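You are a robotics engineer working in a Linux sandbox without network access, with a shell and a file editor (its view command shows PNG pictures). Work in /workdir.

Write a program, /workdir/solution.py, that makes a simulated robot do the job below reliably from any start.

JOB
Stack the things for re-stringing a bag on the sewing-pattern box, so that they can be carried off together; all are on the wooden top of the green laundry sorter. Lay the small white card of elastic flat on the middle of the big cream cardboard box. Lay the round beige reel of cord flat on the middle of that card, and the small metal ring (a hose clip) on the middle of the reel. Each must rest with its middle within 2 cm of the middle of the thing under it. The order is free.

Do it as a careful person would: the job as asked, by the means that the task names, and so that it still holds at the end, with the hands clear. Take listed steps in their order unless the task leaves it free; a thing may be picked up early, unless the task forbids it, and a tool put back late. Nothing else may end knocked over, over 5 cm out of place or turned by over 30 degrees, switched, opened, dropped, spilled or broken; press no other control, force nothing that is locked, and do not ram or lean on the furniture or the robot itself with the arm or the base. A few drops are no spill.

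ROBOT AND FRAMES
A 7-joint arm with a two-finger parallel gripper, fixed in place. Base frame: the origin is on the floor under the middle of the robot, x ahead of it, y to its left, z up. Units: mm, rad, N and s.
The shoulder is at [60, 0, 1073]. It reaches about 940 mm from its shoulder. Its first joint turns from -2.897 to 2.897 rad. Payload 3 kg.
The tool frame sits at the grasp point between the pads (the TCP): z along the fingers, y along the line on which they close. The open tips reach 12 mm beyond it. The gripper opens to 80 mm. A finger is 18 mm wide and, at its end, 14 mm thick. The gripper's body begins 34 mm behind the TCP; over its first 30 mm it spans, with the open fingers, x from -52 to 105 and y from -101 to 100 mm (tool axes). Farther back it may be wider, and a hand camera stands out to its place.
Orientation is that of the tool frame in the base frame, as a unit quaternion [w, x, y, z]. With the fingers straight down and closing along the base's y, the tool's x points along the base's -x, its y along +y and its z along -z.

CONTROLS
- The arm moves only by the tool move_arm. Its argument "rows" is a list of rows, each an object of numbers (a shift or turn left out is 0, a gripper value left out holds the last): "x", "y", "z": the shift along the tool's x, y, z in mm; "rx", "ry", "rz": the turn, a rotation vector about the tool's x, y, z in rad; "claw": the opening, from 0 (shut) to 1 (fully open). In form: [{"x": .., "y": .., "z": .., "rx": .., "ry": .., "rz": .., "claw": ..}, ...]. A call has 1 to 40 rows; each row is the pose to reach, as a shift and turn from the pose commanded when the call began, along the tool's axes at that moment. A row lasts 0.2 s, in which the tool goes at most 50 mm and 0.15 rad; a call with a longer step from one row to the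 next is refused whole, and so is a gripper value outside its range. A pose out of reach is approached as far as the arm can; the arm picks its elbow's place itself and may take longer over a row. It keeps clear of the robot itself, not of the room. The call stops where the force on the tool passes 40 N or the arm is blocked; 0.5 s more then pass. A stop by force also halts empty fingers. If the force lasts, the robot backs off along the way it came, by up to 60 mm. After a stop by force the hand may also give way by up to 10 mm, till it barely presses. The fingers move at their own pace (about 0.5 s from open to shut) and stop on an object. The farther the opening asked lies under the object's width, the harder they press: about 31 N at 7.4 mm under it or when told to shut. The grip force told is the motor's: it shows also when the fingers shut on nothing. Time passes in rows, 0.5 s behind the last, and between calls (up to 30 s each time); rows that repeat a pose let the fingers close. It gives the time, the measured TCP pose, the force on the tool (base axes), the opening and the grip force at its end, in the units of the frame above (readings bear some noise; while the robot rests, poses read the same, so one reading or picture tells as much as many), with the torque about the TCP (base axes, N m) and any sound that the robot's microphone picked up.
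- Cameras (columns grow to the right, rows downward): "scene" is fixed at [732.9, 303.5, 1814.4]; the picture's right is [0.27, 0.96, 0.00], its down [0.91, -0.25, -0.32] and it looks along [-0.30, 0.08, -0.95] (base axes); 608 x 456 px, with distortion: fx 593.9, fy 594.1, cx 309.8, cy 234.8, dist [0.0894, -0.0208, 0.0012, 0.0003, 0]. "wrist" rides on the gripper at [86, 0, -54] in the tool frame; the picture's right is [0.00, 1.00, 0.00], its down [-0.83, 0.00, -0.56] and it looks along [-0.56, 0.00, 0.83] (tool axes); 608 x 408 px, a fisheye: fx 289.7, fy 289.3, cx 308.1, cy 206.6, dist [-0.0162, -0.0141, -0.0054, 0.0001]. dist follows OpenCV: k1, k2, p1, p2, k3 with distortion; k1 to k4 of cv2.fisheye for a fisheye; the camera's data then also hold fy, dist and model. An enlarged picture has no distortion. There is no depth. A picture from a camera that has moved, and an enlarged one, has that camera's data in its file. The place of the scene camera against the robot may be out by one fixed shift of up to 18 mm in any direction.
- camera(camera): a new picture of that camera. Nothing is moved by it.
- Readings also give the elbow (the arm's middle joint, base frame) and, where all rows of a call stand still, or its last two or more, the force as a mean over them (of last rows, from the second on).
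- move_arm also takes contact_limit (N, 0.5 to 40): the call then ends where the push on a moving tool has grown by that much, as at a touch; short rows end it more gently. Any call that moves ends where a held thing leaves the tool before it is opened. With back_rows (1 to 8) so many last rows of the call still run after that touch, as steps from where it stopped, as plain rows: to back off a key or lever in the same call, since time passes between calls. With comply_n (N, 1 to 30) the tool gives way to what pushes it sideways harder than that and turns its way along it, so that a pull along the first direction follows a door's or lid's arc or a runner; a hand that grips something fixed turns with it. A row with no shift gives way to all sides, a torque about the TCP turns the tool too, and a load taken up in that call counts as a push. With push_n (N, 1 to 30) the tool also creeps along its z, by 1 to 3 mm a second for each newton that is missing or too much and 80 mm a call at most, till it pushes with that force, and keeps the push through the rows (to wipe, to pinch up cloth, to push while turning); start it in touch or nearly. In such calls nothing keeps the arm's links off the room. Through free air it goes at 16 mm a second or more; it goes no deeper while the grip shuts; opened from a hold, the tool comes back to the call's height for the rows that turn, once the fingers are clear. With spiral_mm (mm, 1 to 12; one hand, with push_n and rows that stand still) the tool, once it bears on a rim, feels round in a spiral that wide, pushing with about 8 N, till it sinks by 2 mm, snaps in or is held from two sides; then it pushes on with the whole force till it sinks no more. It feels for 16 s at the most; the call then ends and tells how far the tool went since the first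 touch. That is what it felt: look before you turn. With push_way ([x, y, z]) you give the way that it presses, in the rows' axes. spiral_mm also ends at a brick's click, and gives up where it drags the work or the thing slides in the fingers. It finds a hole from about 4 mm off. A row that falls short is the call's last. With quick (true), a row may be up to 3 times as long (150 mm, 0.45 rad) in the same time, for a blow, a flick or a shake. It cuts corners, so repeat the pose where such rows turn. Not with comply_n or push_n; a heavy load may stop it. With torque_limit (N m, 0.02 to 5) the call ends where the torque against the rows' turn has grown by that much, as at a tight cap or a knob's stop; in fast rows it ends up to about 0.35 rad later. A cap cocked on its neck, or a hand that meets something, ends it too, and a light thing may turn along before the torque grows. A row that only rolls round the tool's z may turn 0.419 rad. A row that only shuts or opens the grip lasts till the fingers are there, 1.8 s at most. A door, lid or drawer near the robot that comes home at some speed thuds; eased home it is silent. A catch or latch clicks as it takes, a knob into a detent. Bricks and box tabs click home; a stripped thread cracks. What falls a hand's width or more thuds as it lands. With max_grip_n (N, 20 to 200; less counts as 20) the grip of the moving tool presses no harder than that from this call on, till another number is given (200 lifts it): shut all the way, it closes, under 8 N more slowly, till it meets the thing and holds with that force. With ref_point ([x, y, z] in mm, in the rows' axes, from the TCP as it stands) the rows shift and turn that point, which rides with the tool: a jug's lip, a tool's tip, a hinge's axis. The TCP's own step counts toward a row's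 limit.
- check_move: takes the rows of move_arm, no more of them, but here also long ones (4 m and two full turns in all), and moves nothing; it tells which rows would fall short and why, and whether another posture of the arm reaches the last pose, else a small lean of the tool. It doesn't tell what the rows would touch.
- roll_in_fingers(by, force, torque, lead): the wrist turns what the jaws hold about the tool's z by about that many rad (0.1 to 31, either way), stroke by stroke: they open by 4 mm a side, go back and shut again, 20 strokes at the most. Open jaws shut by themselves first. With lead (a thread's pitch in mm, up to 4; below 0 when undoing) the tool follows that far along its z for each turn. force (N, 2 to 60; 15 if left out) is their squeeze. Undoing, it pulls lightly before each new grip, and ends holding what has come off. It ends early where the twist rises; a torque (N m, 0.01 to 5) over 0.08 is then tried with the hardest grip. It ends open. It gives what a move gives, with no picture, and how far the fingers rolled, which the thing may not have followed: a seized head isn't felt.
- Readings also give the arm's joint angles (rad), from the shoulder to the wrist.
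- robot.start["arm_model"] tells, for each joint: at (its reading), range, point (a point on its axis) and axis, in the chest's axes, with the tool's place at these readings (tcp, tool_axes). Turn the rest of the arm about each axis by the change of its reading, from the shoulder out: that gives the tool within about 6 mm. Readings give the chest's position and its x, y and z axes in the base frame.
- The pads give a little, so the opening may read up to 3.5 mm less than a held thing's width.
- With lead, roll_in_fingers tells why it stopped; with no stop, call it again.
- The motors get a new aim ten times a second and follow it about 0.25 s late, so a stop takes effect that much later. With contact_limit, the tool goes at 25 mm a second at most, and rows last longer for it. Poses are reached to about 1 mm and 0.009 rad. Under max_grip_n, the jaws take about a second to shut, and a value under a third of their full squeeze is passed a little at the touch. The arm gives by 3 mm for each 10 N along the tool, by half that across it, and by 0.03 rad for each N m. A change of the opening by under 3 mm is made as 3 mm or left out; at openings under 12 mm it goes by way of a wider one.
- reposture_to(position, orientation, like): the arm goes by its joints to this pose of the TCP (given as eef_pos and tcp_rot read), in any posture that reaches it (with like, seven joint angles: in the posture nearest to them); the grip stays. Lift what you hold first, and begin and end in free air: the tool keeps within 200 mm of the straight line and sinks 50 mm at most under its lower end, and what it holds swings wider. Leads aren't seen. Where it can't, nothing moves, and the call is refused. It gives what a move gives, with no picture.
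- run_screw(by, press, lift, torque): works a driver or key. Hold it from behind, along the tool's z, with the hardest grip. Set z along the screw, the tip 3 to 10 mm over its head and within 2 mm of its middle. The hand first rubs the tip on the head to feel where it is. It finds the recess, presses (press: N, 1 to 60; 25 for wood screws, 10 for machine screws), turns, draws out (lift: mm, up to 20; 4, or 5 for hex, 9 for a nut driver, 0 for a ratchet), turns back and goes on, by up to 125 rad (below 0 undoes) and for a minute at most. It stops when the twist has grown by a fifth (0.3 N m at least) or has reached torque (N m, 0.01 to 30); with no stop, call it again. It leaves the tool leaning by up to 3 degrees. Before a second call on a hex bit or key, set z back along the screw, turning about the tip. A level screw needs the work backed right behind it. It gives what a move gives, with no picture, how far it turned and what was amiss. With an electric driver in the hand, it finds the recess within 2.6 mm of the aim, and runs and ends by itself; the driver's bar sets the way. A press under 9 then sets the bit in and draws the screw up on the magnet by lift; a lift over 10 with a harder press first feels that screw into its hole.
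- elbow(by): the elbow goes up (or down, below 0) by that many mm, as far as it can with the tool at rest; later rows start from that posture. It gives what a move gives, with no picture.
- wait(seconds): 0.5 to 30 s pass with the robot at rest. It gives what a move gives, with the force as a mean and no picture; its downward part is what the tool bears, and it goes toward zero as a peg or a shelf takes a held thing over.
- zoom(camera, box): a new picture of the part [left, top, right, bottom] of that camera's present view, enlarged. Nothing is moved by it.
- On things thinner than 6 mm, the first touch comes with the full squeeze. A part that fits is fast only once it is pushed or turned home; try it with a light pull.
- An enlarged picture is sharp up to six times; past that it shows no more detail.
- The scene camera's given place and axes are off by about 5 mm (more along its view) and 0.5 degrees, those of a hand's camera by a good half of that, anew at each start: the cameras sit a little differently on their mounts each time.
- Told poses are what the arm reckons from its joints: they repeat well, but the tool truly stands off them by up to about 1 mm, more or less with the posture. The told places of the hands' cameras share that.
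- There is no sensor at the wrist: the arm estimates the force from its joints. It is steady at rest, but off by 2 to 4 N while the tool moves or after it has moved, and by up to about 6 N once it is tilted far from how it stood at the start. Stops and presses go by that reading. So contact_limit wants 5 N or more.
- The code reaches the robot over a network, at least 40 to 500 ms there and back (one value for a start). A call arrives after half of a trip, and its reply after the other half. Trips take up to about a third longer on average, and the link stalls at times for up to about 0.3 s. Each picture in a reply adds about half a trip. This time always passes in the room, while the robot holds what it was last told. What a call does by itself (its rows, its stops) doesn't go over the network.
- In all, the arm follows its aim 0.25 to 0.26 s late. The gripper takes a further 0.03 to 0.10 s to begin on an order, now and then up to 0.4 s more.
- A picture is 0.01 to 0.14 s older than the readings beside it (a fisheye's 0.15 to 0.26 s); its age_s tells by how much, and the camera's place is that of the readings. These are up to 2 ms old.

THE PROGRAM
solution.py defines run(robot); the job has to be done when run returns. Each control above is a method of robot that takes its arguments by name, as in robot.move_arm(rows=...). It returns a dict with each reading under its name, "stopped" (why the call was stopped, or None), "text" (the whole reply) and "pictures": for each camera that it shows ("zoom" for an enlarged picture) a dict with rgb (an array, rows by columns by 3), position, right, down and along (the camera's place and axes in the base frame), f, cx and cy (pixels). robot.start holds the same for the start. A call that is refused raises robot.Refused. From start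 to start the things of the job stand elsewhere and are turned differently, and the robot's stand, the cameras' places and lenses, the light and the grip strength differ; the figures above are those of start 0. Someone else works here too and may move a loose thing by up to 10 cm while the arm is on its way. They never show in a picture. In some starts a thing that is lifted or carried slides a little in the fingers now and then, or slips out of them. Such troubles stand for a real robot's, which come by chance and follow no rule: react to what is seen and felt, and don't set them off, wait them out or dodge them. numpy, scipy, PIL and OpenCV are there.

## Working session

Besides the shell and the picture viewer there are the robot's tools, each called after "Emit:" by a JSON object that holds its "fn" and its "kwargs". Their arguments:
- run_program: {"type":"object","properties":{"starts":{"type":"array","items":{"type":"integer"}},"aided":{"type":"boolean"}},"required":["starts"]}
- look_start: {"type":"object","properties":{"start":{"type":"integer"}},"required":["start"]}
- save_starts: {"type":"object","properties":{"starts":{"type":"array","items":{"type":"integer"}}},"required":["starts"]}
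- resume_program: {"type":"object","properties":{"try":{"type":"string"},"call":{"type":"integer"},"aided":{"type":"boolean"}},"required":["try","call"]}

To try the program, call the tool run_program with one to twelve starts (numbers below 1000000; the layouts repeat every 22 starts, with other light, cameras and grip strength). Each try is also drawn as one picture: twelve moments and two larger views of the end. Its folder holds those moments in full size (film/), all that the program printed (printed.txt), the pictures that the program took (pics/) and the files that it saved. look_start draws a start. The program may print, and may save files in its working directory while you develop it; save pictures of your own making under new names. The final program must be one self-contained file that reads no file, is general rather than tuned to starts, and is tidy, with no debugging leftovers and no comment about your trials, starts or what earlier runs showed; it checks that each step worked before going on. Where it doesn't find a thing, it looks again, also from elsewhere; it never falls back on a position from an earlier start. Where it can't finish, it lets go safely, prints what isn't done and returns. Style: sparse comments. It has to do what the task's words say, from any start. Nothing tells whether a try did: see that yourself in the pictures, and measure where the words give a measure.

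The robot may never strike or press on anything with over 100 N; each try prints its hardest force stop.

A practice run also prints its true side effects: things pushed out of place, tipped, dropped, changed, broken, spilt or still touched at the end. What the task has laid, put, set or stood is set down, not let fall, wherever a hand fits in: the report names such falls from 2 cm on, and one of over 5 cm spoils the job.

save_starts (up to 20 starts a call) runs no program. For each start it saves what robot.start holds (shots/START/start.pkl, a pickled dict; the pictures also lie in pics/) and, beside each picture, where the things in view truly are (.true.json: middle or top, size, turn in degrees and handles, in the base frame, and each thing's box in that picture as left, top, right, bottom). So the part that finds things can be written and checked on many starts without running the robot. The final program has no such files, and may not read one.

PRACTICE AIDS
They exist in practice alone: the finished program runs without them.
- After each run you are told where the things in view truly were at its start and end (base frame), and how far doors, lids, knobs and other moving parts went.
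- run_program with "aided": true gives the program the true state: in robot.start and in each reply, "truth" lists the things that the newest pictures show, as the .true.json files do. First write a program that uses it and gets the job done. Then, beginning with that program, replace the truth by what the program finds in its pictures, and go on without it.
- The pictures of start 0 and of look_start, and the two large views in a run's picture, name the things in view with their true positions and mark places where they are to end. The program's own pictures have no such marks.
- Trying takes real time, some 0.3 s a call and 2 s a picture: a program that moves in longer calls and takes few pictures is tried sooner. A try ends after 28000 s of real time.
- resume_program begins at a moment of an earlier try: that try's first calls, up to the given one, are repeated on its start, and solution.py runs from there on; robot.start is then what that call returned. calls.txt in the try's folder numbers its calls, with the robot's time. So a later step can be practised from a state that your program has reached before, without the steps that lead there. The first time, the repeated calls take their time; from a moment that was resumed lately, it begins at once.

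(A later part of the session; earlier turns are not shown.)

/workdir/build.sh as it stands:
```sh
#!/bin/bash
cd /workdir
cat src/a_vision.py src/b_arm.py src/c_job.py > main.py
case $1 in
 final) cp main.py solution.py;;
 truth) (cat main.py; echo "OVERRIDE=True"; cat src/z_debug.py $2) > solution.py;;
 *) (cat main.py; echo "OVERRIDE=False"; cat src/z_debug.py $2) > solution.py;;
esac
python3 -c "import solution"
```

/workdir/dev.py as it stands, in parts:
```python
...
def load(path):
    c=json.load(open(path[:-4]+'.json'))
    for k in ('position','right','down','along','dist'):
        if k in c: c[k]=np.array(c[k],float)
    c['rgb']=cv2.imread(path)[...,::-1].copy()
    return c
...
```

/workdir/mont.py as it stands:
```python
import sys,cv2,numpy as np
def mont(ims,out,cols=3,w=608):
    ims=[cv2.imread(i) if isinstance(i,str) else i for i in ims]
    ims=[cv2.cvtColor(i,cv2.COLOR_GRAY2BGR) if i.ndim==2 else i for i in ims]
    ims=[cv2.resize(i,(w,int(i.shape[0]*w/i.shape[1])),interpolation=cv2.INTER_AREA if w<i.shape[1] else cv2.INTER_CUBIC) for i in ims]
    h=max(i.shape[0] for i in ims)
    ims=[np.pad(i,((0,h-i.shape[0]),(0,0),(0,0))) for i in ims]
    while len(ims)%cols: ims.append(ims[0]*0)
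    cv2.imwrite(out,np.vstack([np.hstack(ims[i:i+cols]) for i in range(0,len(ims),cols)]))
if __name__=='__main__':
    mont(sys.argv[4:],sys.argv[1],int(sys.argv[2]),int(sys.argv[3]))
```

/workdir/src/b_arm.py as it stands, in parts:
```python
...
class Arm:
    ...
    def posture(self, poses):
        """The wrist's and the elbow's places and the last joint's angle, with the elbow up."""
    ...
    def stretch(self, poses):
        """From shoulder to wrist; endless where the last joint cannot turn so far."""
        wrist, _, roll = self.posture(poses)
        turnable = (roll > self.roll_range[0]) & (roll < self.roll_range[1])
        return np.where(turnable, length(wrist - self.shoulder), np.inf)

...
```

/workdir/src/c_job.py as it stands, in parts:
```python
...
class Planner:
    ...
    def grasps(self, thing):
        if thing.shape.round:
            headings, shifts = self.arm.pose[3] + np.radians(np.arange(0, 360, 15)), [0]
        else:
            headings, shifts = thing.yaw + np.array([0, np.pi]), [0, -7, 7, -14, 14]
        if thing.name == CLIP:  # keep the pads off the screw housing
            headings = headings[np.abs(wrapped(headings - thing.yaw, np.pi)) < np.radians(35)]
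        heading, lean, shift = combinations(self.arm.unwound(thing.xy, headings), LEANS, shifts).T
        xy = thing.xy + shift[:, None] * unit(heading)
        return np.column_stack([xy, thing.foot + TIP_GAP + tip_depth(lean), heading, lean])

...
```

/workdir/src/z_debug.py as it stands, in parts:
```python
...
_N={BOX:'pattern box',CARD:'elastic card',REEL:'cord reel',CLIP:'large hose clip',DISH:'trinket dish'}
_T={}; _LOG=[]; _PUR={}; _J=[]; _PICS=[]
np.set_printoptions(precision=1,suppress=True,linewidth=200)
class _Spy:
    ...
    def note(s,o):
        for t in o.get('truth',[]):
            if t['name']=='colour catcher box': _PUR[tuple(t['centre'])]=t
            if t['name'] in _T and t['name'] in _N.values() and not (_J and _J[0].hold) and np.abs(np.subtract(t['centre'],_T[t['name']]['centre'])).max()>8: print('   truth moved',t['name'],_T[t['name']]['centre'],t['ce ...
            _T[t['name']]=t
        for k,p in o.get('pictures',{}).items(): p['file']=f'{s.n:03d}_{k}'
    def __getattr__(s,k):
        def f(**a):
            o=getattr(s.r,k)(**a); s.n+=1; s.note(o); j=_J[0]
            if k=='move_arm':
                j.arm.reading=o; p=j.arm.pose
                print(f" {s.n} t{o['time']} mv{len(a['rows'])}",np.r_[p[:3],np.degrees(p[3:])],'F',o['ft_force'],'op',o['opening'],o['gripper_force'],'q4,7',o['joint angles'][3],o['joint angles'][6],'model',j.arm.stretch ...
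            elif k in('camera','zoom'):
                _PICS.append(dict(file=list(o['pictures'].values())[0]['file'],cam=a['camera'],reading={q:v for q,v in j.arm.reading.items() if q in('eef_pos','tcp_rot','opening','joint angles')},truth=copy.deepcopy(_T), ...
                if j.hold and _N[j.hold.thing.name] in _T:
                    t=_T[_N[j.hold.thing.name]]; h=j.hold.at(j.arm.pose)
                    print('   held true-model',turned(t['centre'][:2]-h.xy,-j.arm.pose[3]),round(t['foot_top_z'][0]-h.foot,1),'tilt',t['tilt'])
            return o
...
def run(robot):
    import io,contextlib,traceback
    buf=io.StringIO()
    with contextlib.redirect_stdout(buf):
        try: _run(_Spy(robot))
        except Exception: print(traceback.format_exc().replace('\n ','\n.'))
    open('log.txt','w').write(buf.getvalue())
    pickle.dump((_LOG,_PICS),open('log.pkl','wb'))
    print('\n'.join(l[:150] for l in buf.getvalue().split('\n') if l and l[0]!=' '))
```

```bash
cd /workdir; head -32 runs/004_start0/log.txt | cut -c1-230; echo; cut -c1-200 runs/004_start3/log.txt | sed 's/ q4,7//' | tail -n +14
```

```text
   top 45.4 527 cartons 
   see 000_scene dish [293.8 709.9] foot 868 score 0.98
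   see 000_scene card [567.6 235. ] foot 868 score 0.95 ERR [-15.4   2. ] dz 0 dyaw 0
   see 000_scene reel [474.6 673.1] foot 868 score 0.94 ERR [-18.4   8.1] dz 0 dyaw 0
   see 001_zoom hose NOT FOUND
 2 t13.4 mv11 [ 439.   449.7 1072.3   49.7   -0.1] F [-1.2, -0.2, 1.8] op 80.1 0.0 q4,7 1.913 0.037 model [541.] 0.0  
   see 003_wrist card [583.9 237.7] foot 868 score 0.94 ERR [0.9 4.7] dz 0 dyaw -0
   see 003_wrist reel [495.9 663.8] foot 868 score 0.91 ERR [ 2.9 -1.2] dz 0 dyaw 0
   see 003_wrist dish [320.7 700.7] foot 868 score 0.96 ERR [ 5.7 -2.3] dz 0 dyaw 0
   see 003_wrist patt [459.9 447.3] foot 868 score 0.78 ERR [2.9 2.3] dz 0 dyaw -1
   top 45.1 543 cartons [954.1 253.7][ 86.2 202.1]
 4 t17.8 mv8 [ 583.7  233.  1073.5   24.4    0.2] F [-0.2, 0.8, 0.9] op 80.1 0.0 q4,7 1.972 0.0 model [527.] -0.01  
   see 005_wrist patt [461.5 441.4] foot 868 score 0.91 ERR [ 4.5 -3.6] dz 0 dyaw -0
   see 005_wrist card [585.7 233.3] foot 868 score 0.95 ERR [2.7 0.3] dz 0 dyaw -0
   top 45.4 534 cartons [961.7 253. ][ 86.6 185.1] dist 191 true 206 stickout 49
 6 t21.0 mv3 [ 583.5  233.5 1073.5   24.4    0.2] F [-0.2, 0.8, 0.9] op 77.0 0.1 q4,7 1.974 0.002 model [527.] -0.01  
   truth moved elastic card [583.0, 233.0, 873.0] [603.0, 290.0, 873.0] 40.0 0
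 7 t23.1 mv5 [583.2 233.4 946.8  44.8  -0.3] F [-3.3, 1.6, 1.0] op 77.0 0.3 q4,7 2.108 -0.326 model [493.] -0.36  
   see 008_wrist card [606.1 291.8] foot 868 score 0.82 ERR [ 2.1 -1.2] dz 0 dyaw 1
 9 t25.9 mv3 [603.3 292.9 947.3  40.    5.1] F [-0.5, -1.5, 1.9] op 77.0 0.1 q4,7 2.016 -0.175 model [517.] -0.23  
   see 010_wrist card [606.1 293.1] foot 868 score 0.92 ERR [2.1 0.1] dz 0 dyaw 0
 11 t28.9 mv4 [604.8 293.1 912.   40.    5.1] F [-0.8, 0.4, 1.9] op 77.0 0.1 q4,7 2.025 -0.166 model [514.] -0.23  
 12 t31.7 mv9 [603.9 292.6 887.1  40.    4.8] F [-0.5, 0.4, 2.8] op 77.0 0.1 q4,7 2.03 -0.152 model [513.] -0.23 stopped in row 9: the force on the tool changed by as much as was asked; the commanded pose now lies on the row's lin
TROUBLE the hand met something above the card of elastic
 13 t33.3 mv4 [604.  292.5 917.2  40.    4.9] F [0.2, 1.0, 1.6] op 77.0 0.0 q4,7 2.023 -0.161 model [514.] -0.23  
 14 t34.8 mv3 [603.8 292.6 917.   40.    4.9] F [0.3, 0.9, 1.8] op 80.1 0.2 q4,7 2.023 -0.161 model [514.] -0.23  
 15 t36.9 mv5 [ 604.2  292.5 1073.    28.2    0.1] F [-1.1, -0.4, 1.7] op 80.1 0.0 q4,7 1.791 0.021 model [569.] 0.0  
   see 016_wrist patt [461.6 442. ] foot 868 score 0.91 ERR [ 4.6 -3. ] dz 0 dyaw -0
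   see 016_wrist card [607.  292.9] foot 868 score 0.94 ERR [ 4.  -0.1] dz 0 dyaw -0
   top 45.9 531 cartons [962.9 244.9][102.3 165.4] dist 169 true 179 stickout -2
 17 t39.9 mv3 [ 604.3  292.5 1072.7   28.4    0.1] F [-1.0, -0.4, 1.6] op 77.0 0.2 q4,7 1.791 0.021 model [569.] -0.0  
 18 t42.1 mv5 [603.2 293.  947.8  39.8   4.8] F [-1.8, -0.2, 1.3] op 77.0 0.2 q4,7 2.009 -0.166 model [518.] -0.22  

 6 t23.7 mv3 [ 575.2  300.1 1074.1   29.9    0.1] F [-1.0, -1.1, 0.0] op 76.8 0.2 1.88 0.023 model [549.] 0.01  
 7 t25.7 mv5 [575.3 300.7 947.2  45.    9.9] F [-0.5, -0.1, 0.0] op 76.8 0.2 2.157 -0.278 model [480.] -0.33  
   see 008_wrist card NOT FOUND
 9 t28.3 mv4 [576.1 301.3 913.6  45.1  10.1] F [0.0, -1.0, 1.1] op 76.8 0.0 2.169 -0.258 model [477.] -0.34  
 10 t30.8 mv9 [576.  301.2 887.4  45.    9.8] F [-1.9, -0.8, 2.1] op 76.8 0.1 2.169 -0.258 model [477.] -0.34 stopped in row 9: the force on the tool changed by as much as was asked; the commande
TROUBLE the hand met something above the card of elastic
 11 t32.4 mv4 [576.2 300.7 917.   45.    9.9] F [-1.6, -0.1, 0.5] op 76.8 0.1 2.166 -0.269 model [478.] -0.34  
 12 t33.8 mv3 [576.2 300.8 917.1  45.    9.9] F [-1.6, 0.0, 0.4] op 80.0 0.0 2.166 -0.269 model [478.] -0.34  
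 13 t35.5 mv5 [ 575.4  301.7 1073.2   30.2    0. ] F [0.3, 0.1, 0.4] op 80.0 0.1 1.876 0.026 model [550.] 0.0  
   see 014_wrist card [575.5 303.7] foot 868 score 0.91 ERR [-0.5  2.7] dz 0 dyaw -0
   top 45.2 540 cartons [935.  160.6][16.9 94.6] [800.2 307.5][40.7 16.9] dist 181 true 208 stickout 72
 15 t37.8 mv3 [ 575.4  301.7 1073.    30.3    0. ] F [0.4, 0.1, 0.3] op 76.8 0.1 1.876 0.026 model [550.] 0.0  
 16 t39.9 mv5 [575.5 301.  948.5  45.1  10.1] F [-0.8, -2.7, 0.6] op 76.8 0.0 2.157 -0.278 model [480.] -0.33  
   see 017_wrist card NOT FOUND
 18 t42.4 mv4 [576.5 301.3 912.4  45.1  10.1] F [-0.6, -1.4, 0.6] op 76.8 0.2 2.169 -0.267 model [477.] -0.34  
 19 t44.9 mv9 [576.5 301.3 887.   45.1  10.3] F [-0.5, -0.5, 7.8] op 76.8 0.1 2.173 -0.262 model [476.] -0.35  
 20 t47.3 mv3 [576.4 301.5 887.1  44.8  10.1] F [-1.0, 0.2, 7.7] op 49.1 18.1 2.171 -0.25 model [476.] -0.34  
 21 t48.9 mv4 [576.  300.3 904.2  44.7   9.5] F [-0.2, -0.2, -2.4] op 49.1 18.0 2.166 -0.258 model [478.] -0.33  
 22 t50.7 mv5 [575.3 299.6 992.2  44.7   9.4] F [-0.5, -0.5, -0.3] op 49.1 18.4 2.122 -0.278 model [489.] -0.31  
 23 t54.5 mv15 [506.  639.4 990.6  44.9  10.7] F [0.0, -1.1, -1.2] op 49.1 17.9 1.257 0.298 model [664.] 0.2  
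 24 t55.6 mv2 [509.3 639.6 992.7  44.6   9.8] F [-0.7, -0.1, 0.1] op 49.1 17.7 1.218 0.291 model [669.] 0.2  
   held true-model [ 0.  -0.1] -0.6 tilt 0
   see 025_wrist patt [391.4 619. ] foot 868 score 0.65 ERR [-116.6  -20. ] dz 0 dyaw -0
 26 t58.0 mv4 [508.7 640.  971.3  44.7  10.4] F [-1.6, -1.0, -0.3] op 49.1 17.5 1.257 0.298 model [664.] 0.21  
 27 t61.2 mv12 [507.9 639.4 957.1  44.7  10. ] F [-0.1, -0.8, 3.5] op 49.1 17.8 1.264 0.305 model [663.] 0.21  
 28 t62.8 mv3 [508.2 639.1 957.   44.6   9.9] F [0.4, -1.0, 3.4] op 76.8 0.1 1.265 0.305 model [663.] 0.21  
 29 t64.5 mv5 [ 507.8  639.2 1000.9   44.6    9.8] F [0.5, -0.2, -0.6] op 77.2 0.1 1.218 0.29 model [670.] 0.2  
 30 t66.1 mv4 [ 482.3  608.7 1073.1   55.     0. ] F [0.2, -2.0, 0.1] op 77.2 0.0 1.089 0.089 model [685.] 0.0  
   see 031_wrist patt NOT FOUND
   see 031_wrist reel NOT FOUND
   see 031_wrist dish [279.2 739.8] foot 868 score 0.93 ERR [ 4.2 -3.2] dz 0 dyaw 0
   see 031_wrist card [460.4 570.6] foot 938 score 0.63 ERR [-45.6 -69.4] dz 0 dyaw -40
   top 45.2 524 cartons [936.  159.8][18.5 89.8] [809.9 315. ][47.4 25.2] dist 409 true 448 stickout 68
 32 t70.2 mv6 [ 334.   493.3 1072.1   61.1    0.1] F [0.0, -0.3, 1.4] op 77.2 0.1 2.007 0.017 model [518.] -0.0  
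   see 033_wrist patt [501.6 623.6] foot 868 score 0.65 ERR [ -6.4 -15.4] dz 0 dyaw 2
   see 033_wrist card [479.3 565.7] foot 938 score 0.68 ERR [-26.7 -74.3] dz 0 dyaw -42
   see 033_wrist dish [275.1 737.5] foot 868 score 0.96 ERR [ 0.1 -5.5] dz 0 dyaw 0
   see 033_wrist reel [332.  495.3] foot 868 score 0.89 ERR [-2.   1.3] dz 0 dyaw 0
   top 45.0 536 cartons [932.9 163.8][18.7 98.4] [844.8 329.1][83.6 28.8] dist 453 true 497 stickout 68
 34 t73.7 mv3 [ 334.2  493.7 1072.2   61.1    0.1] F [-0.2, -0.2, 1.5] op 80.0 0.1 2.005 0.017 model [519.] -0.0  
 35 t76.1 mv5 [332.9 493.7 948.2  61.1  10. ] F [-0.2, -1.5, 1.4] op 80.0 0.0 2.281 0.07 model [446.] -0.0  
   see 036_wrist reel [331.1 493.8] foot 868 score 0.65 ERR [-2.9 -0.2] dz 0 dyaw 0
 37 t79.0 mv4 [334.1 494.6 913.1  61.   10. ] F [0.4, -1.1, 1.7] op 80.0 0.0 2.288 0.122 model [444.] 0.0  
 38 t81.6 mv9 [334.1 493.6 882.5  61.   10. ] F [-0.4, -0.4, 1.1] op 80.0 0.0 2.292 0.164 model [442.] -0.0  
 39 t83.6 mv3 [334.2 493.6 882.5  61.   10. ] F [-0.5, -0.3, 0.9] op 61.6 16.1 2.292 0.164 model [442.] -0.0  
 40 t85.3 mv5 [333.8 493.6 908.1  61.   10. ] F [-0.9, 0.8, 0.4] op 61.6 16.3 2.292 0.129 model [443.] 0.0  
 41 t87.2 mv5 [333.4 494.3 997.4  61.1   9.9] F [0.3, 0.1, 1.2] op 61.6 16.7 2.243 0.031 model [457.] -0.0  
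 42 t90.2 mv11 [505.8 640.4 997.9  61.1  10. ] F [0.4, -1.6, 0.8] op 61.6 16.7 1.23 -0.002 model [668.] -0.12  
   held true-model [-0.5 -0.7] -0.4 tilt 0
   see 043_wrist patt [390.8 619.1] foot 868 score 0.55 ERR [-117.2  -19.9] dz 0 dyaw 0
   see 043_wrist card [515.  655.4] foot 938 score 0.68 ERR [ 9.  15.4] dz 0 dyaw -90
 44 t93.5 mv4 [506.4 639.2 976.4  61.1  10. ] F [-0.1, -2.3, 0.0] op 61.6 16.6 1.258 0.002 model [664.] -0.12  
 45 t96.4 mv11 [506.3 639.3 962.1  61.1  10. ] F [0.5, -0.4, 3.2] op 61.6 16.2 1.271 0.003 model [662.] -0.12  
 46 t98.0 mv3 [506.3 639.2 961.2  61.1  10. ] F [0.7, -0.6, 1.9] op 79.6 0.1 1.272 0.003 model [662.] -0.12  
 47 t99.8 mv5 [ 506.4  639.2 1006.3   61.1   10. ] F [-0.7, -1.0, -0.5] op 79.6 0.2 1.223 -0.005 model [668.] -0.12  
 48 t101.2 mv3 [ 480.2  609.6 1073.5   55.3    0.3] F [0.0, -1.1, 0.4] op 79.6 0.0 1.098 0.086 model [684.] 0.0  
   see 049_wrist patt NOT FOUND
   see 049_wrist card [507.1 711.7] foot 938 score 0.73 ERR [ 1.1 71.7] dz 0 dyaw 48
   see 049_wrist dish [279.  739.9] foot 868 score 0.93 ERR [ 4.  -3.1] dz 0 dyaw 0
   see 049_wrist reel [502.9 638.5] foot 948 score 0.63 ERR [-3.1 -0.5] dz 0 dyaw 0
   top 45.2 525 cartons [834.  332.7][95.1 30.3] dist 378 true 449 stickout 209
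 50 t105.8 mv8 [ 670.   408.1 1073.2   34.4   -0.1] F [-1.1, -0.9, 0.1] op 79.6 0.1 1.141 0.038 model [679.] -0.01  
   see 051_wrist patt [511.8 633.5] foot 868 score 0.73 ERR [ 3.8 -5.5] dz 0 dyaw 0
   see 051_wrist card [511.9 634.8] foot 938 score 0.90 ERR [ 5.9 -5.2] dz 0 dyaw -2
   see 051_wrist reel [511.7 630.8] foot 948 score 0.60 ERR [ 5.7 -8.2] dz 0 dyaw 0
   see 052_zoom hose [758.7 487.6] foot 868 score 0.90 ERR [-3.3  1.6] dz 0 dyaw 2
   top 44.5 525 cartons [1062.7  138.9][ 91.1 323.7] dist 134 true 164 stickout 2
 53 t110.4 mv3 [ 669.8  408.4 1073.3   34.4   -0.1] F [-1.1, -0.9, 0.1] op 50.3 0.2 1.141 0.038 model [679.] -0.01  
 54 t112.5 mv6 [761.8 486.6 949.5  49.5  24.7] F [0.2, -2.0, 0.3] op 50.3 0.1 1.037 -0.257 model [691.] -0.37  
   see 056_zoom hose [760.8 488.9] foot 868 score 0.67 ERR [-1.2  2.9] dz 0 dyaw 2
 57 t115.0 mv4 [762.  486.4 914.2  49.5  25.2] F [-0.7, -1.5, 0.4] op 50.3 0.0 1.051 -0.262 model [689.] -0.39  
 58 t117.6 mv9 [762.5 486.5 884.3  49.5  25.2] F [-2.1, -0.9, 0.7] op 50.3 0.0 1.04 -0.265 model [691.] -0.4  
 59 t120.1 mv3 [762.4 486.6 884.7  49.5  25.2] F [-2.0, -1.1, 0.8] op 25.4 15.6 1.04 -0.265 model [691.] -0.4  
 60 t121.9 mv5 [762.6 485.7 909.   49.5  25.2] F [-0.7, -0.6, -1.1] op 25.4 15.8 1.054 -0.264 model [690.] -0.4  
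 61 t123.9 mv6 [ 762.6  485.6 1019.8   49.5   24.7] F [-1.4, -0.6, -0.2] op 25.4 15.7 0.962 -0.255 model [697.] -0.35  
 62 t127.3 mv13 [ 505.9  639.7 1018.9   49.5   25.3] F [-0.4, -1.9, 0.9] op 25.4 15.5 1.532 0.26 model [620.] 0.16  
   held true-model [ 1.7 -0.6] -0.2 tilt 2
   see 063_wrist patt [391.3 626.6] foot 868 score 0.62 ERR [-116.7  -12.4] dz 0 dyaw -0
   see 063_wrist card [413.5 664.2] foot 868 score 0.65 ERR [-92.5  24.2] dz -70 dyaw -38
   see 063_wrist reel NOT FOUND
 64 t130.6 mv4 [506.4 639.2 998.4  49.5  25.2] F [-0.6, -0.8, 1.2] op 25.4 15.8 1.546 0.269 model [617.] 0.16  
 65 t133.6 mv11 [506.7 639.9 984.4  49.5  25.2] F [0.0, -1.8, 1.8] op 25.4 16.0 1.55 0.269 model [616.] 0.16  
 66 t135.1 mv3 [506.6 639.9 983.6  49.5  25.1] F [0.9, -1.2, 1.0] op 50.3 0.1 1.552 0.271 model [616.] 0.16  
 67 t136.7 mv4 [ 506.1  640.4 1028.7   49.4   25.3] F [-0.7, -1.4, -0.5] op 50.3 0.1 1.52 0.257 model [622.] 0.16  
 68 t138.5 mv5 [ 481.7  608.5 1073.6   55.3   -0.1] F [-0.1, 1.1, 0.8] op 50.3 0.1 1.091 0.072 model [685.] -0.0  
   see 069_wrist patt NOT FOUND
   see 069_wrist card [508.3 712.5] foot 938 score 0.71 ERR [ 2.3 72.5] dz 0 dyaw 49
   see 069_wrist reel NOT FOUND
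   see 069_wrist dish [279.1 740.4] foot 868 score 0.94 ERR [ 4.1 -2.6] dz 0 dyaw 0
   see 070_zoom hose NOT FOUND
   top 45.2 524 cartons [1046.1  177.7][ 93.8 291.9] dist 418 true 449 stickout 9
```

```bash
cd /workdir/runs/004_start3/pics; python3 /workdir/mont.py /workdir/pics/a.png 3 560 008_wrist.png 025_wrist.png 031_wrist.png 043_wrist.png 049_wrist.png 063_wrist.png 069_wrist.png 014_wrist.png 036_wrist.png
```

```text
[ WARN:0@0.012] global loadsave.cpp:275 findDecoder imread_('008_wrist.png'): can't open/read file: check file path/integrity
[ WARN:0@0.012] global loadsave.cpp:275 findDecoder imread_('025_wrist.png'): can't open/read file: check file path/integrity
[ WARN:0@0.012] global loadsave.cpp:275 findDecoder imread_('031_wrist.png'): can't open/read file: check file path/integrity
[ WARN:0@0.025] global loadsave.cpp:275 findDecoder imread_('049_wrist.png'): can't open/read file: check file path/integrity
[ WARN:0@0.025] global loadsave.cpp:275 findDecoder imread_('063_wrist.png'): can't open/read file: check file path/integrity
[ WARN:0@0.025] global loadsave.cpp:275 findDecoder imread_('069_wrist.png'): can't open/read file: check file path/integrity
[ WARN:0@0.025] global loadsave.cpp:275 findDecoder imread_('014_wrist.png'): can't open/read file: check file path/integrity
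[ WARN:0@0.025] global loadsave.cpp:275 findDecoder imread_('036_wrist.png'): can't open/read file: check file path/integrity
Traceback (most recent call last):
  File "/workdir/mont.py", line 11, in <module>
    mont(sys.argv[4:],sys.argv[1],int(sys.argv[2]),int(sys.argv[3]))
    ~~~~^^^^^^^^^^^^^^^^^^^^^^^^^^^^^^^^^^^^^^^^^^^^^^^^^^^^^^^^^^^^
  File "/workdir/mont.py", line 4, in mont
    ims=[cv2.cvtColor(i,cv2.COLOR_GRAY2BGR) if i.ndim==2 else i for i in ims]
                                               ^^^^^^
AttributeError: 'NoneType' object has no attribute 'ndim'
```

View /workdir/pics/a.png

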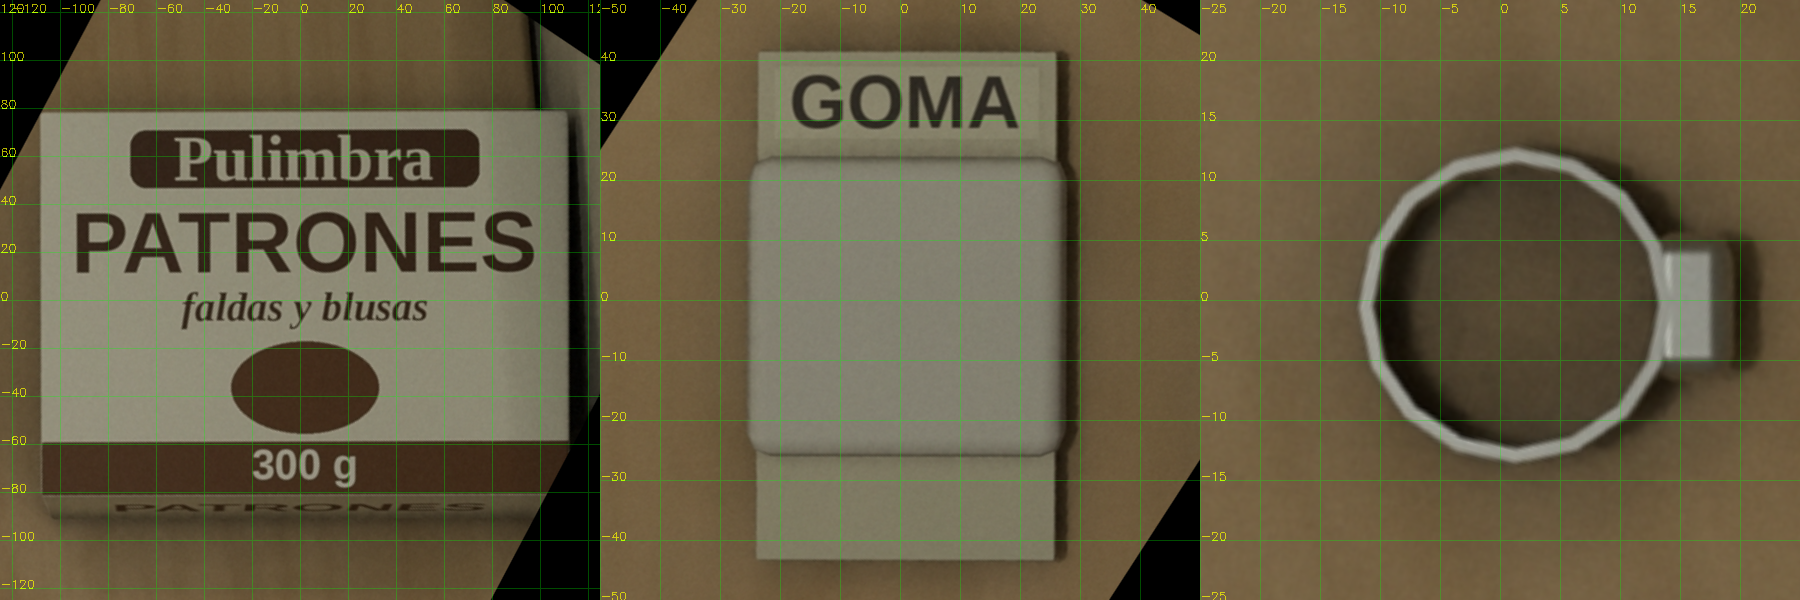

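```bash
cd /workdir/runs/004_start3/pics; ls *.png | tr '\n' ' '; cd /workdir; df -h . | tail -1
python3 - <<'E'
s=open('src/z_debug.py').read()
s=s.replace("p['file']=f'{s.n:03d}_{k}'","p['file']=f'{s.n:03d}_{k}'; _IM[p['file']]={**p,'rgb':cv2.imencode('.jpg',p['rgb'],[cv2.IMWRITE_JPEG_QUALITY,98,cv2.IMWRITE_JPEG_SAMPLING_FACTOR,cv2.IMWRITE_JPEG_SAMPLING_FACTOR_444])[1]}")
s=s.replace("_PICS=[]","_PICS=[]; _IM={}").replace("(_LOG,_PICS)","(_LOG,_PICS,_IM)")
s=s.replace(""",'q4,7',o['joint angles'][3],o['joint angles'][6],'model',j.arm.stretch(p[None]).round(),round(j.arm.posture(p[None])[2][0],2),o['stopped'] or ''""",""",'q7',o['joint angles'][6],round(j.arm.posture(p[None])[2][0],2),'st',j.arm.stretch(p[None])[0].round(),(o['stopped'] or '')[:90]""")
open('src/z_debug.py','w').write(s)
s=open('src/c_job.py').read()
s=s.replace("thing.yaw + np.array([0, np.pi]), [0","thing.yaw + np.array([0.5, 1.5]) * np.pi, [0")
open('src/c_job.py','w').write(s)
E
./build.sh truth
```

```text
000_scene.png 000_wrist.png 001_zoom.png 004_wrist.png 007_wrist.png 010_wrist.png 018_wrist.png 022_wrist.png 032_wrist.png 040_wrist.png 043_wrist.png 047_wrist.png 056_wrist.png 064_wrist.png 067_wrist.png 068_zoom.png 072_wrist.png 073_zoom.png 082_wrist.png 089_wrist.png 090_zoom.png /dev/vda        252G  1.4G   80G   2% /
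```

Emit:
{"fn": "run_program", "kwargs": {"starts": [1,7,9,4], "aided": true}}

```text
start 1: the program ran to its end; ended at 128 s after 60 calls; force stops 0; side effects: none; picture: runs/005_start1/film.png
truly, at the start (base frame, mm): elastic card middle [681.0, 44.0, 873.0], turned 45.0 degrees; pattern box middle [559.0, 346.0, 903.0], turned -128.0 degrees; cord reel middle [481.0, 604.0, 878.0], turned -98.0 degrees; large hose clip middle [616.0, 145.0, 872.0], turned 134.0 degrees; sorter middle drawer middle [619.0, 194.0, 751.0], slid to 0.0 (shut 0.0, open 257.0)
truly, at the end (base frame, mm): elastic card middle [558.0, 346.0, 943.0], turned 45.0 degrees; pattern box middle [559.0, 346.0, 903.0], turned -128.0 degrees; cord reel middle [559.0, 345.0, 958.0], turned -98.0 degrees; large hose clip middle [561.0, 348.0, 972.0], turned 137.0 degrees; coin middle [359.0, 534.0, 877.0], turned 155.0 degrees; door key middle [337.0, 540.0, 880.0], turned 105.0 degrees; trinket dish middle [337.0, 539.0, 880.0], turned 75.0 degrees; coin middle [321.0, 523.0, 877.0], turned 75.0 degrees; sorter middle drawer middle [619.0, 194.0, 751.0], slid to 0.0 (shut 0.0, open 257.0); coin middle [326.0, 559.0, 879.0], turned 114.0 degrees; sorter left drawer middle [354.0, 459.0, 751.0], slid to 0.0 (shut 0.0, open 257.0); colour catcher box middle [871.0, 80.0, 948.0], turned -45.0 degrees; colour catcher box middle [912.0, 119.0, 948.0], turned -43.0 degrees
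truly, parts that move: sorter middle drawer slides from 0 (shut) to 257 (open) mm: 0 at the start, 0 to 0 on the way, 0 at the end; sorter left drawer slides from 0 (shut) to 257 (open) mm: 0 at the start, 0 to 0 on the way, 0 at the end; sorter right drawer slides from 0 (shut) to 257 (open) mm: 0 at the start, 0 to 0 on the way, 0 at the end

start 7: the program ran to its end; ended at 129 s after 69 calls; force stops 0; side effects: none; picture: runs/005_start7/film.png
truly, at the start (base frame, mm): elastic card middle [398.0, 505.0, 873.0], turned 45.0 degrees; pattern box middle [516.0, 631.0, 903.0], turned 145.0 degrees; cord reel middle [369.0, 750.0, 878.0], turned 169.0 degrees; large hose clip middle [681.0, 498.0, 872.0], turned -108.0 degrees; colour catcher box middle [765.0, 327.0, 948.0], turned -45.0 degrees; colour catcher box middle [859.0, 239.0, 948.0], turned -42.0 degrees
truly, at the end (base frame, mm): elastic card middle [398.0, 506.0, 873.0], turned 45.0 degrees; pattern box middle [554.0, 575.0, 903.0], turned 144.0 degrees; cord reel middle [397.0, 504.0, 888.0], turned -161.0 degrees; large hose clip middle [681.0, 498.0, 872.0], turned -108.0 degrees; colour catcher box middle [765.0, 327.0, 948.0], turned -45.0 degrees; colour catcher box middle [806.0, 366.0, 948.0], turned -43.0 degrees; colour catcher box middle [859.0, 239.0, 948.0], turned -42.0 degrees; colour catcher box middle [899.0, 275.0, 948.0], turned -47.0 degrees
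truly, parts that move: sorter middle drawer slides from 0 (shut) to 257 (open) mm: 0 at the start, 0 to 0 on the way, 0 at the end; sorter left drawer slides from 0 (shut) to 257 (open) mm: 0 at the start, 0 to 0 on the way, 0 at the end; sorter right drawer slides from 0 (shut) to 257 (open) mm: 0 at the start, 0 to 0 on the way, 0 at the end
TROUBLE the hand does not fit round the card of elastic
TROUBLE the hand does not fit round the card of elastic
TROUBLE the hand does not fit round the card of elastic
TROUBLE the hand does not fit round the card of elastic
TROUBLE the hand does not fit round the hose clip
TROUBLE the hand does not fit round the hose clip
TROUBLE the hand does not fit round the hose clip
TROUBLE the hand does not fit round the hose clip

start 9: the program ran to its end; ended at 147 s after 75 calls; force stops 0; side effects: none; picture: runs/005_start9/film.png
truly, at the start (base frame, mm): elastic card middle [516.0, 241.0, 873.0], turned 45.0 degrees; pattern box middle [374.0, 522.0, 903.0], turned 148.0 degrees; cord reel middle [417.0, 793.0, 878.0], turned -115.0 degrees; large hose clip middle [603.0, 602.0, 872.0], turned -163.0 degrees; colour catcher box middle [730.0, 292.0, 948.0], turned -45.0 degrees
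truly, at the end (base frame, mm): elastic card middle [374.0, 522.0, 943.0], turned 36.0 degrees; pattern box middle [374.0, 522.0, 903.0], turned 148.0 degrees; cord reel middle [417.0, 793.0, 878.0], turned -115.0 degrees; large hose clip middle [603.0, 602.0, 872.0], turned -163.0 degrees; colour catcher box middle [730.0, 292.0, 948.0], turned -45.0 degrees; colour catcher box middle [771.0, 331.0, 948.0], turned -43.0 degrees; coin middle [288.0, 755.0, 877.0], turned 155.0 degrees; door key middle [266.0, 761.0, 880.0], turned 105.0 degrees; trinket dish middle [266.0, 761.0, 880.0], turned 75.0 degrees; coin middle [249.0, 745.0, 877.0], turned 75.0 degrees; coin middle [255.0, 781.0, 879.0], turned 114.0 degrees
truly, parts that move: sorter middle drawer slides from 0 (shut) to 257 (open) mm: 0 at the start, 0 to 0 on the way, 0 at the end; sorter left drawer slides from 0 (shut) to 257 (open) mm: 0 at the start, 0 to 0 on the way, 0 at the end; sorter right drawer slides from 0 (shut) to 257 (open) mm: 0 at the start, 0 to 0 on the way, 0 at the end
TROUBLE the card of elastic is not in the fingers
TROUBLE the hand does not fit round the reel of cord
TROUBLE the hand does not fit round the reel of cord
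TROUBLE the hand does not fit round the reel of cord
TROUBLE the hand does not fit round the reel of cord
TROUBLE the hand does not fit round the hose clip
TROUBLE the hand does not fit round the hose clip
TROUBLE the hand does not fit round the hose clip
TROUBLE the hand does not fit round the hose clip

start 4: the program ran to its end; ended at 150 s after 81 calls; force stops 0; side effects: none; picture: runs/005_start4/film.png
truly, at the start (base frame, mm): elastic card middle [603.0, 189.0, 873.0], turned 45.0 degrees; pattern box middle [525.0, 531.0, 903.0], turned -151.0 degrees; cord reel middle [431.0, 667.0, 878.0], turned 132.0 degrees; large hose clip middle [656.0, 242.0, 872.0], turned 14.0 degrees; colour catcher box middle [730.0, 292.0, 948.0], turned -45.0 degrees
truly, at the end (base frame, mm): elastic card middle [524.0, 532.0, 943.0], turned 45.0 degrees; pattern box middle [525.0, 531.0, 903.0], turned -151.0 degrees; cord reel middle [525.0, 533.0, 958.0], turned 132.0 degrees; large hose clip middle [524.0, 534.0, 972.0], turned 14.0 degrees; colour catcher box middle [730.0, 292.0, 948.0], turned -45.0 degrees; colour catcher box middle [771.0, 331.0, 948.0], turned -43.0 degrees; coin middle [285.0, 679.0, 877.0], turned 155.0 degrees; door key middle [263.0, 685.0, 880.0], turned 105.0 degrees; trinket dish middle [263.0, 684.0, 880.0], turned 75.0 degrees; coin middle [246.0, 668.0, 877.0], turned 75.0 degrees; coin middle [252.0, 704.0, 879.0], turned 114.0 degrees
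truly, parts that move: sorter middle drawer slides from 0 (shut) to 257 (open) mm: 0 at the start, 0 to 0 on the way, 0 at the end; sorter right drawer slides from 0 (shut) to 257 (open) mm: 0 at the start, 0 to 0 on the way, 0 at the end
TROUBLE the hand does not fit round the card of elastic
TROUBLE the hand does not fit round the card of elastic
TROUBLE the card of elastic is not in the fingers
TROUBLE the card of elastic is not in the fingers
```

```bash
cd /workdir; for s in 7 9 4; do echo == $s; grep -E "top |truth moved|held" runs/005_start$s/log.txt | cut -c1-170 | head -7; grep -B4 "not in the f" runs/005_start$s/log.txt | cut -c1-210; done
cat >> dev.py <<'E'
def runlog(r):
    L,P,I=pickle.load(open(f'runs/{r}/log.pkl','rb'))
    for p in I.values(): p['rgb']=cv2.imdecode(p['rgb'],1)
    return L,P,I
def show(items,cols=3,w=560):
    cache={};ims=[]
    for r,n in items:
        if r not in cache: cache[r]=runlog(r)[2]
        k=[k for k in cache[r] if int(k[:3])==n][0]
        im=cache[r][k]['rgb'][...,::-1].copy();cv2.putText(im,f'{r} {k}',(5,16),0,.55,(0,255,0),1);ims.append(im)
    mont(ims,'pics/a.png',cols,w)
E
grep -A2 held runs/005_start1/log.txt | grep -o "see ..._" | uniq | tr '\n' ' '; grep -o "see ..._w" runs/005_start1/log.txt | uniq | tr '\n' ' '; echo;  grep -A2 held runs/005_start4/log.txt | grep -o "see ..._" | uniq | tr '\n' ' '; grep -o "see ..._w" runs/005_start4/log.txt | uniq | tr '\n' ' '
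```

```text
== 7
   top 45.1 546 cartons [853.4 332.9][ 72.2 100.8] dist 336 true 325 stickout 26
   top 44.6 525 cartons [822.1 349.9][ 48.8 130.6] dist 264 true 325 stickout 83
   top 43.6 526 cartons [844.4 318.9][ 69.9 160.9] dist 322 true 349 stickout 39
   top 43.4 525 cartons [843.1 319.4][ 69.9 159.5] dist 322 true 349 stickout 39
   top 43.9 528 cartons [849.5 338.5][ 75.5 165.5] dist 300 true 349 stickout 76
   top 43.9 529 cartons [849.5 337. ][ 77.  165.5] dist 300 true 349 stickout 73
   top 44.6 524 cartons [850.5 335.4][ 75.9 166.8] dist 459 true 524 stickout 70
== 9
   top 45.3 494 cartons [949.8 156.8][51.9 23.2] [809.5 276.1][ 49.7 124. ] dist 366 true 365 stickout 15
   top 44.3 479 cartons [785.7 326. ][ 46.1 133.5] dist 312 true 365 stickout 45
   top 45.1 484 cartons [797.9 294.1][ 74.9 124.4] dist 146 true 178 stickout 55
   truth moved elastic card [516.0, 241.0, 873.0] [542.0, 334.0, 873.0] 36.0 0
   top 45.1 484 cartons [797.9 294.1][ 74.9 124.4] dist 146 true 178 stickout 55
   held true-model [ 0.6 -0.1] -0.4 tilt 0
   top 44.1 479 cartons [791.8 337.5][114.6  81.3] dist 325 true 366 stickout 110
   truth moved elastic card [516.0, 241.0, 873.0] [542.0, 334.0, 873.0] 36.0 0
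 9 t31.1 mv4 [516.6 240.3 911.5 -45.   -0.1] F [0.3, 0.0, -0.9] op 76.8 0.0 q7 1.309 1.27 st 430.0  
 10 t33.7 mv9 [515.5 241.1 881.9 -45.1  -0. ] F [-2.0, -0.2, 0.9] op 76.8 0.1 q7 1.335 1.27 st 428.0  
 11 t37.3 mv3 [515.5 241.  881.7 -45.1  -0. ] F [-1.9, -0.1, 1.0] op 0.0 4.5 q7 1.335 1.27 st 428.0  
TROUBLE the card of elastic is not in the fingers
== 4
   top 45.0 503 cartons [857.5 260. ][ 62.  170.6] dist 246 true 251 stickout 16
   top 44.5 476 cartons [832.6 280.9][ 60.1 175. ] dist 201 true 251 stickout 7
   top 44.5 487 cartons [838.  247.8][ 88.8 169.9] dist 58 true 143 stickout 5
   top 44.5 487 cartons [838.2 248.3][ 88.3 169.9] dist 58 true 143 stickout 5
   top 44.5 486 cartons [795. 255.][ 48.7 120.8] dist 134 true 143 stickout 11
 23 t48.1 mv5 [603.2 189.5 986.3 -45.    0.1] F [0.5, -0.4, -1.1] op 34.7 0.0 q7 1.14 1.12 st 502.0 stopped in row 5: the held thing left the tool; the commanded pose is 
   top 44.5 487 cartons [796.1 256.2][ 49.7 120.8] dist 134 true 142 stickout 9
 20 t42.3 mv9 [603.5 188.9 882.1 -45.    0. ] F [0.7, 1.6, -1.1] op 77.0 0.1 q7 1.155 1.12 st 487.0  
 21 t44.3 mv3 [602.9 189.1 881.7 -45.   -0. ] F [0.6, 0.8, -0.7] op 52.5 18.9 q7 1.161 1.12 st 487.0  
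 22 t45.9 mv5 [602.8 189.2 906.7 -45.    0. ] F [1.1, -0.4, -0.8] op 52.2 17.7 q7 1.15 1.12 st 488.0  
 23 t48.1 mv5 [603.2 189.5 986.3 -45.    0.1] F [0.5, -0.4, -1.1] op 34.7 0.0 q7 1.14 1.12 st 502.0 stopped in row 5: the held thing left the tool; the commanded pose is now the measured one 
TROUBLE the card of elastic is not in the fingers
--
 34 t66.8 mv5 [603.7 188.4 906.6 -45.   -0. ] F [2.3, -0.3, -0.1] op 52.5 18.3 q7 1.145 1.12 st 489.0  
 35 t68.9 mv5 [603.1 188.8 987.2 -45.   -0. ] F [1.9, -1.1, -0.5] op 52.5 18.5 q7 1.133 1.12 st 502.0  
 36 t72.2 mv14 [418.9 427.1 985.4 -45.   -0.3] F [1.5, -0.2, 0.5] op 52.2 17.7 q7 1.693 1.65 st 485.0  
 37 t74.5 mv7 [525.3 530.2 986.1 -45.1  -0.2] F [0.3, -0.3, 0.6] op 39.2 0.1 q7 1.728 1.64 st 629.0 stopped in row 7: the held thing left the tool; the commanded pose is now the measured one 
TROUBLE the card of elastic is not in the fingers
see 015_ see 033_ see 053_ see 003_w see 005_w see 008_w see 015_w see 021_w see 023_w see 026_w see 033_w see 039_w see 041_w see 053_w see 059_w 
see 053_ see 074_ see 003_w see 005_w see 010_w see 015_w see 018_w see 027_w see 030_w see 041_w see 046_w see 053_w see 059_w see 074_w see 080_w 
```

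```bash
cd /workdir; python3 -c "
from dev import *
show([('005_start1',n) for n in (15,21,33,39,53,60)]+[('005_start4',n) for n in (5,10,53,59,74,81)],4,480)"; sed -n '/ 37 t74/,+14p' runs/005_start4/log.txt | cut -c1-150
```

```text
 37 t74.5 mv7 [525.3 530.2 986.1 -45.1  -0.2] F [0.3, -0.3, 0.6] op 39.2 0.1 q7 1.728 1.64 st 629.0 stopped in row 7: the held thing left the tool; th
TROUBLE the card of elastic is not in the fingers
 38 t75.8 mv4 [ 525.4  530.3 1016.8  -45.    -0.2] F [1.6, 0.8, 0.1] op 0.0 6.0 q7 1.721 1.63 st 635.0  
 39 t77.6 mv3 [ 525.4  530.3 1016.6  -45.    -0.2] F [1.7, 0.7, 0.0] op 79.8 0.0 q7 1.721 1.63 st 635.0  
 40 t81.6 mv17 [ 416.7  652.5 1072.6   60.7   -0.3] F [1.7, 0.1, -0.7] op 79.8 0.0 q7 0.168 0.01 st 688.0  
   see 041_wrist patt [522.9 527.4] foot 868 score 0.87 ERR [-2.1 -3.6] dz 0 dyaw 0
   see 041_wrist card [557.3 414.1] foot 868 score 0.60 ERR [  33.3 -117.9] dz -70 dyaw 73
   see 041_wrist dish [267.  680.8] foot 868 score 0.96 ERR [ 4.  -3.2] dz 0 dyaw 0
   see 041_wrist reel [432.7 662.2] foot 868 score 0.92 ERR [ 1.7 -4.8] dz 0 dyaw 0
   top 44.5 474 cartons [797. 256.][ 50.8 122.9] dist 427 true 423 stickout 7
 42 t84.3 mv3 [ 416.8  652.4 1072.7   60.7   -0.3] F [1.8, 0.3, -0.6] op 79.8 0.0 q7 0.169 0.01 st 688.0  
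 43 t88.7 mv17 [ 416.4  652.7 1072.9  -44.3  -10.1] F [0.7, -1.1, 0.2] op 79.8 0.0 q7 1.868 1.76 st 677.0  
 44 t89.7 mv2 [ 431.7  667.5 1072.6  -44.2  -10.1] F [1.6, 0.3, 0.3] op 79.8 0.2 q7 1.862 1.76 st 697.0  
 45 t91.2 mv5 [430.  666.5 947.7 -44.2 -10.1] F [0.8, -0.2, -0.9] op 79.8 0.1 q7 1.843 1.71 st 670.0  
   see 046_wrist reel [427.5 665.7] foot 868 score 0.92 ERR [-3.5 -1.3] dz 0 dyaw 0
```

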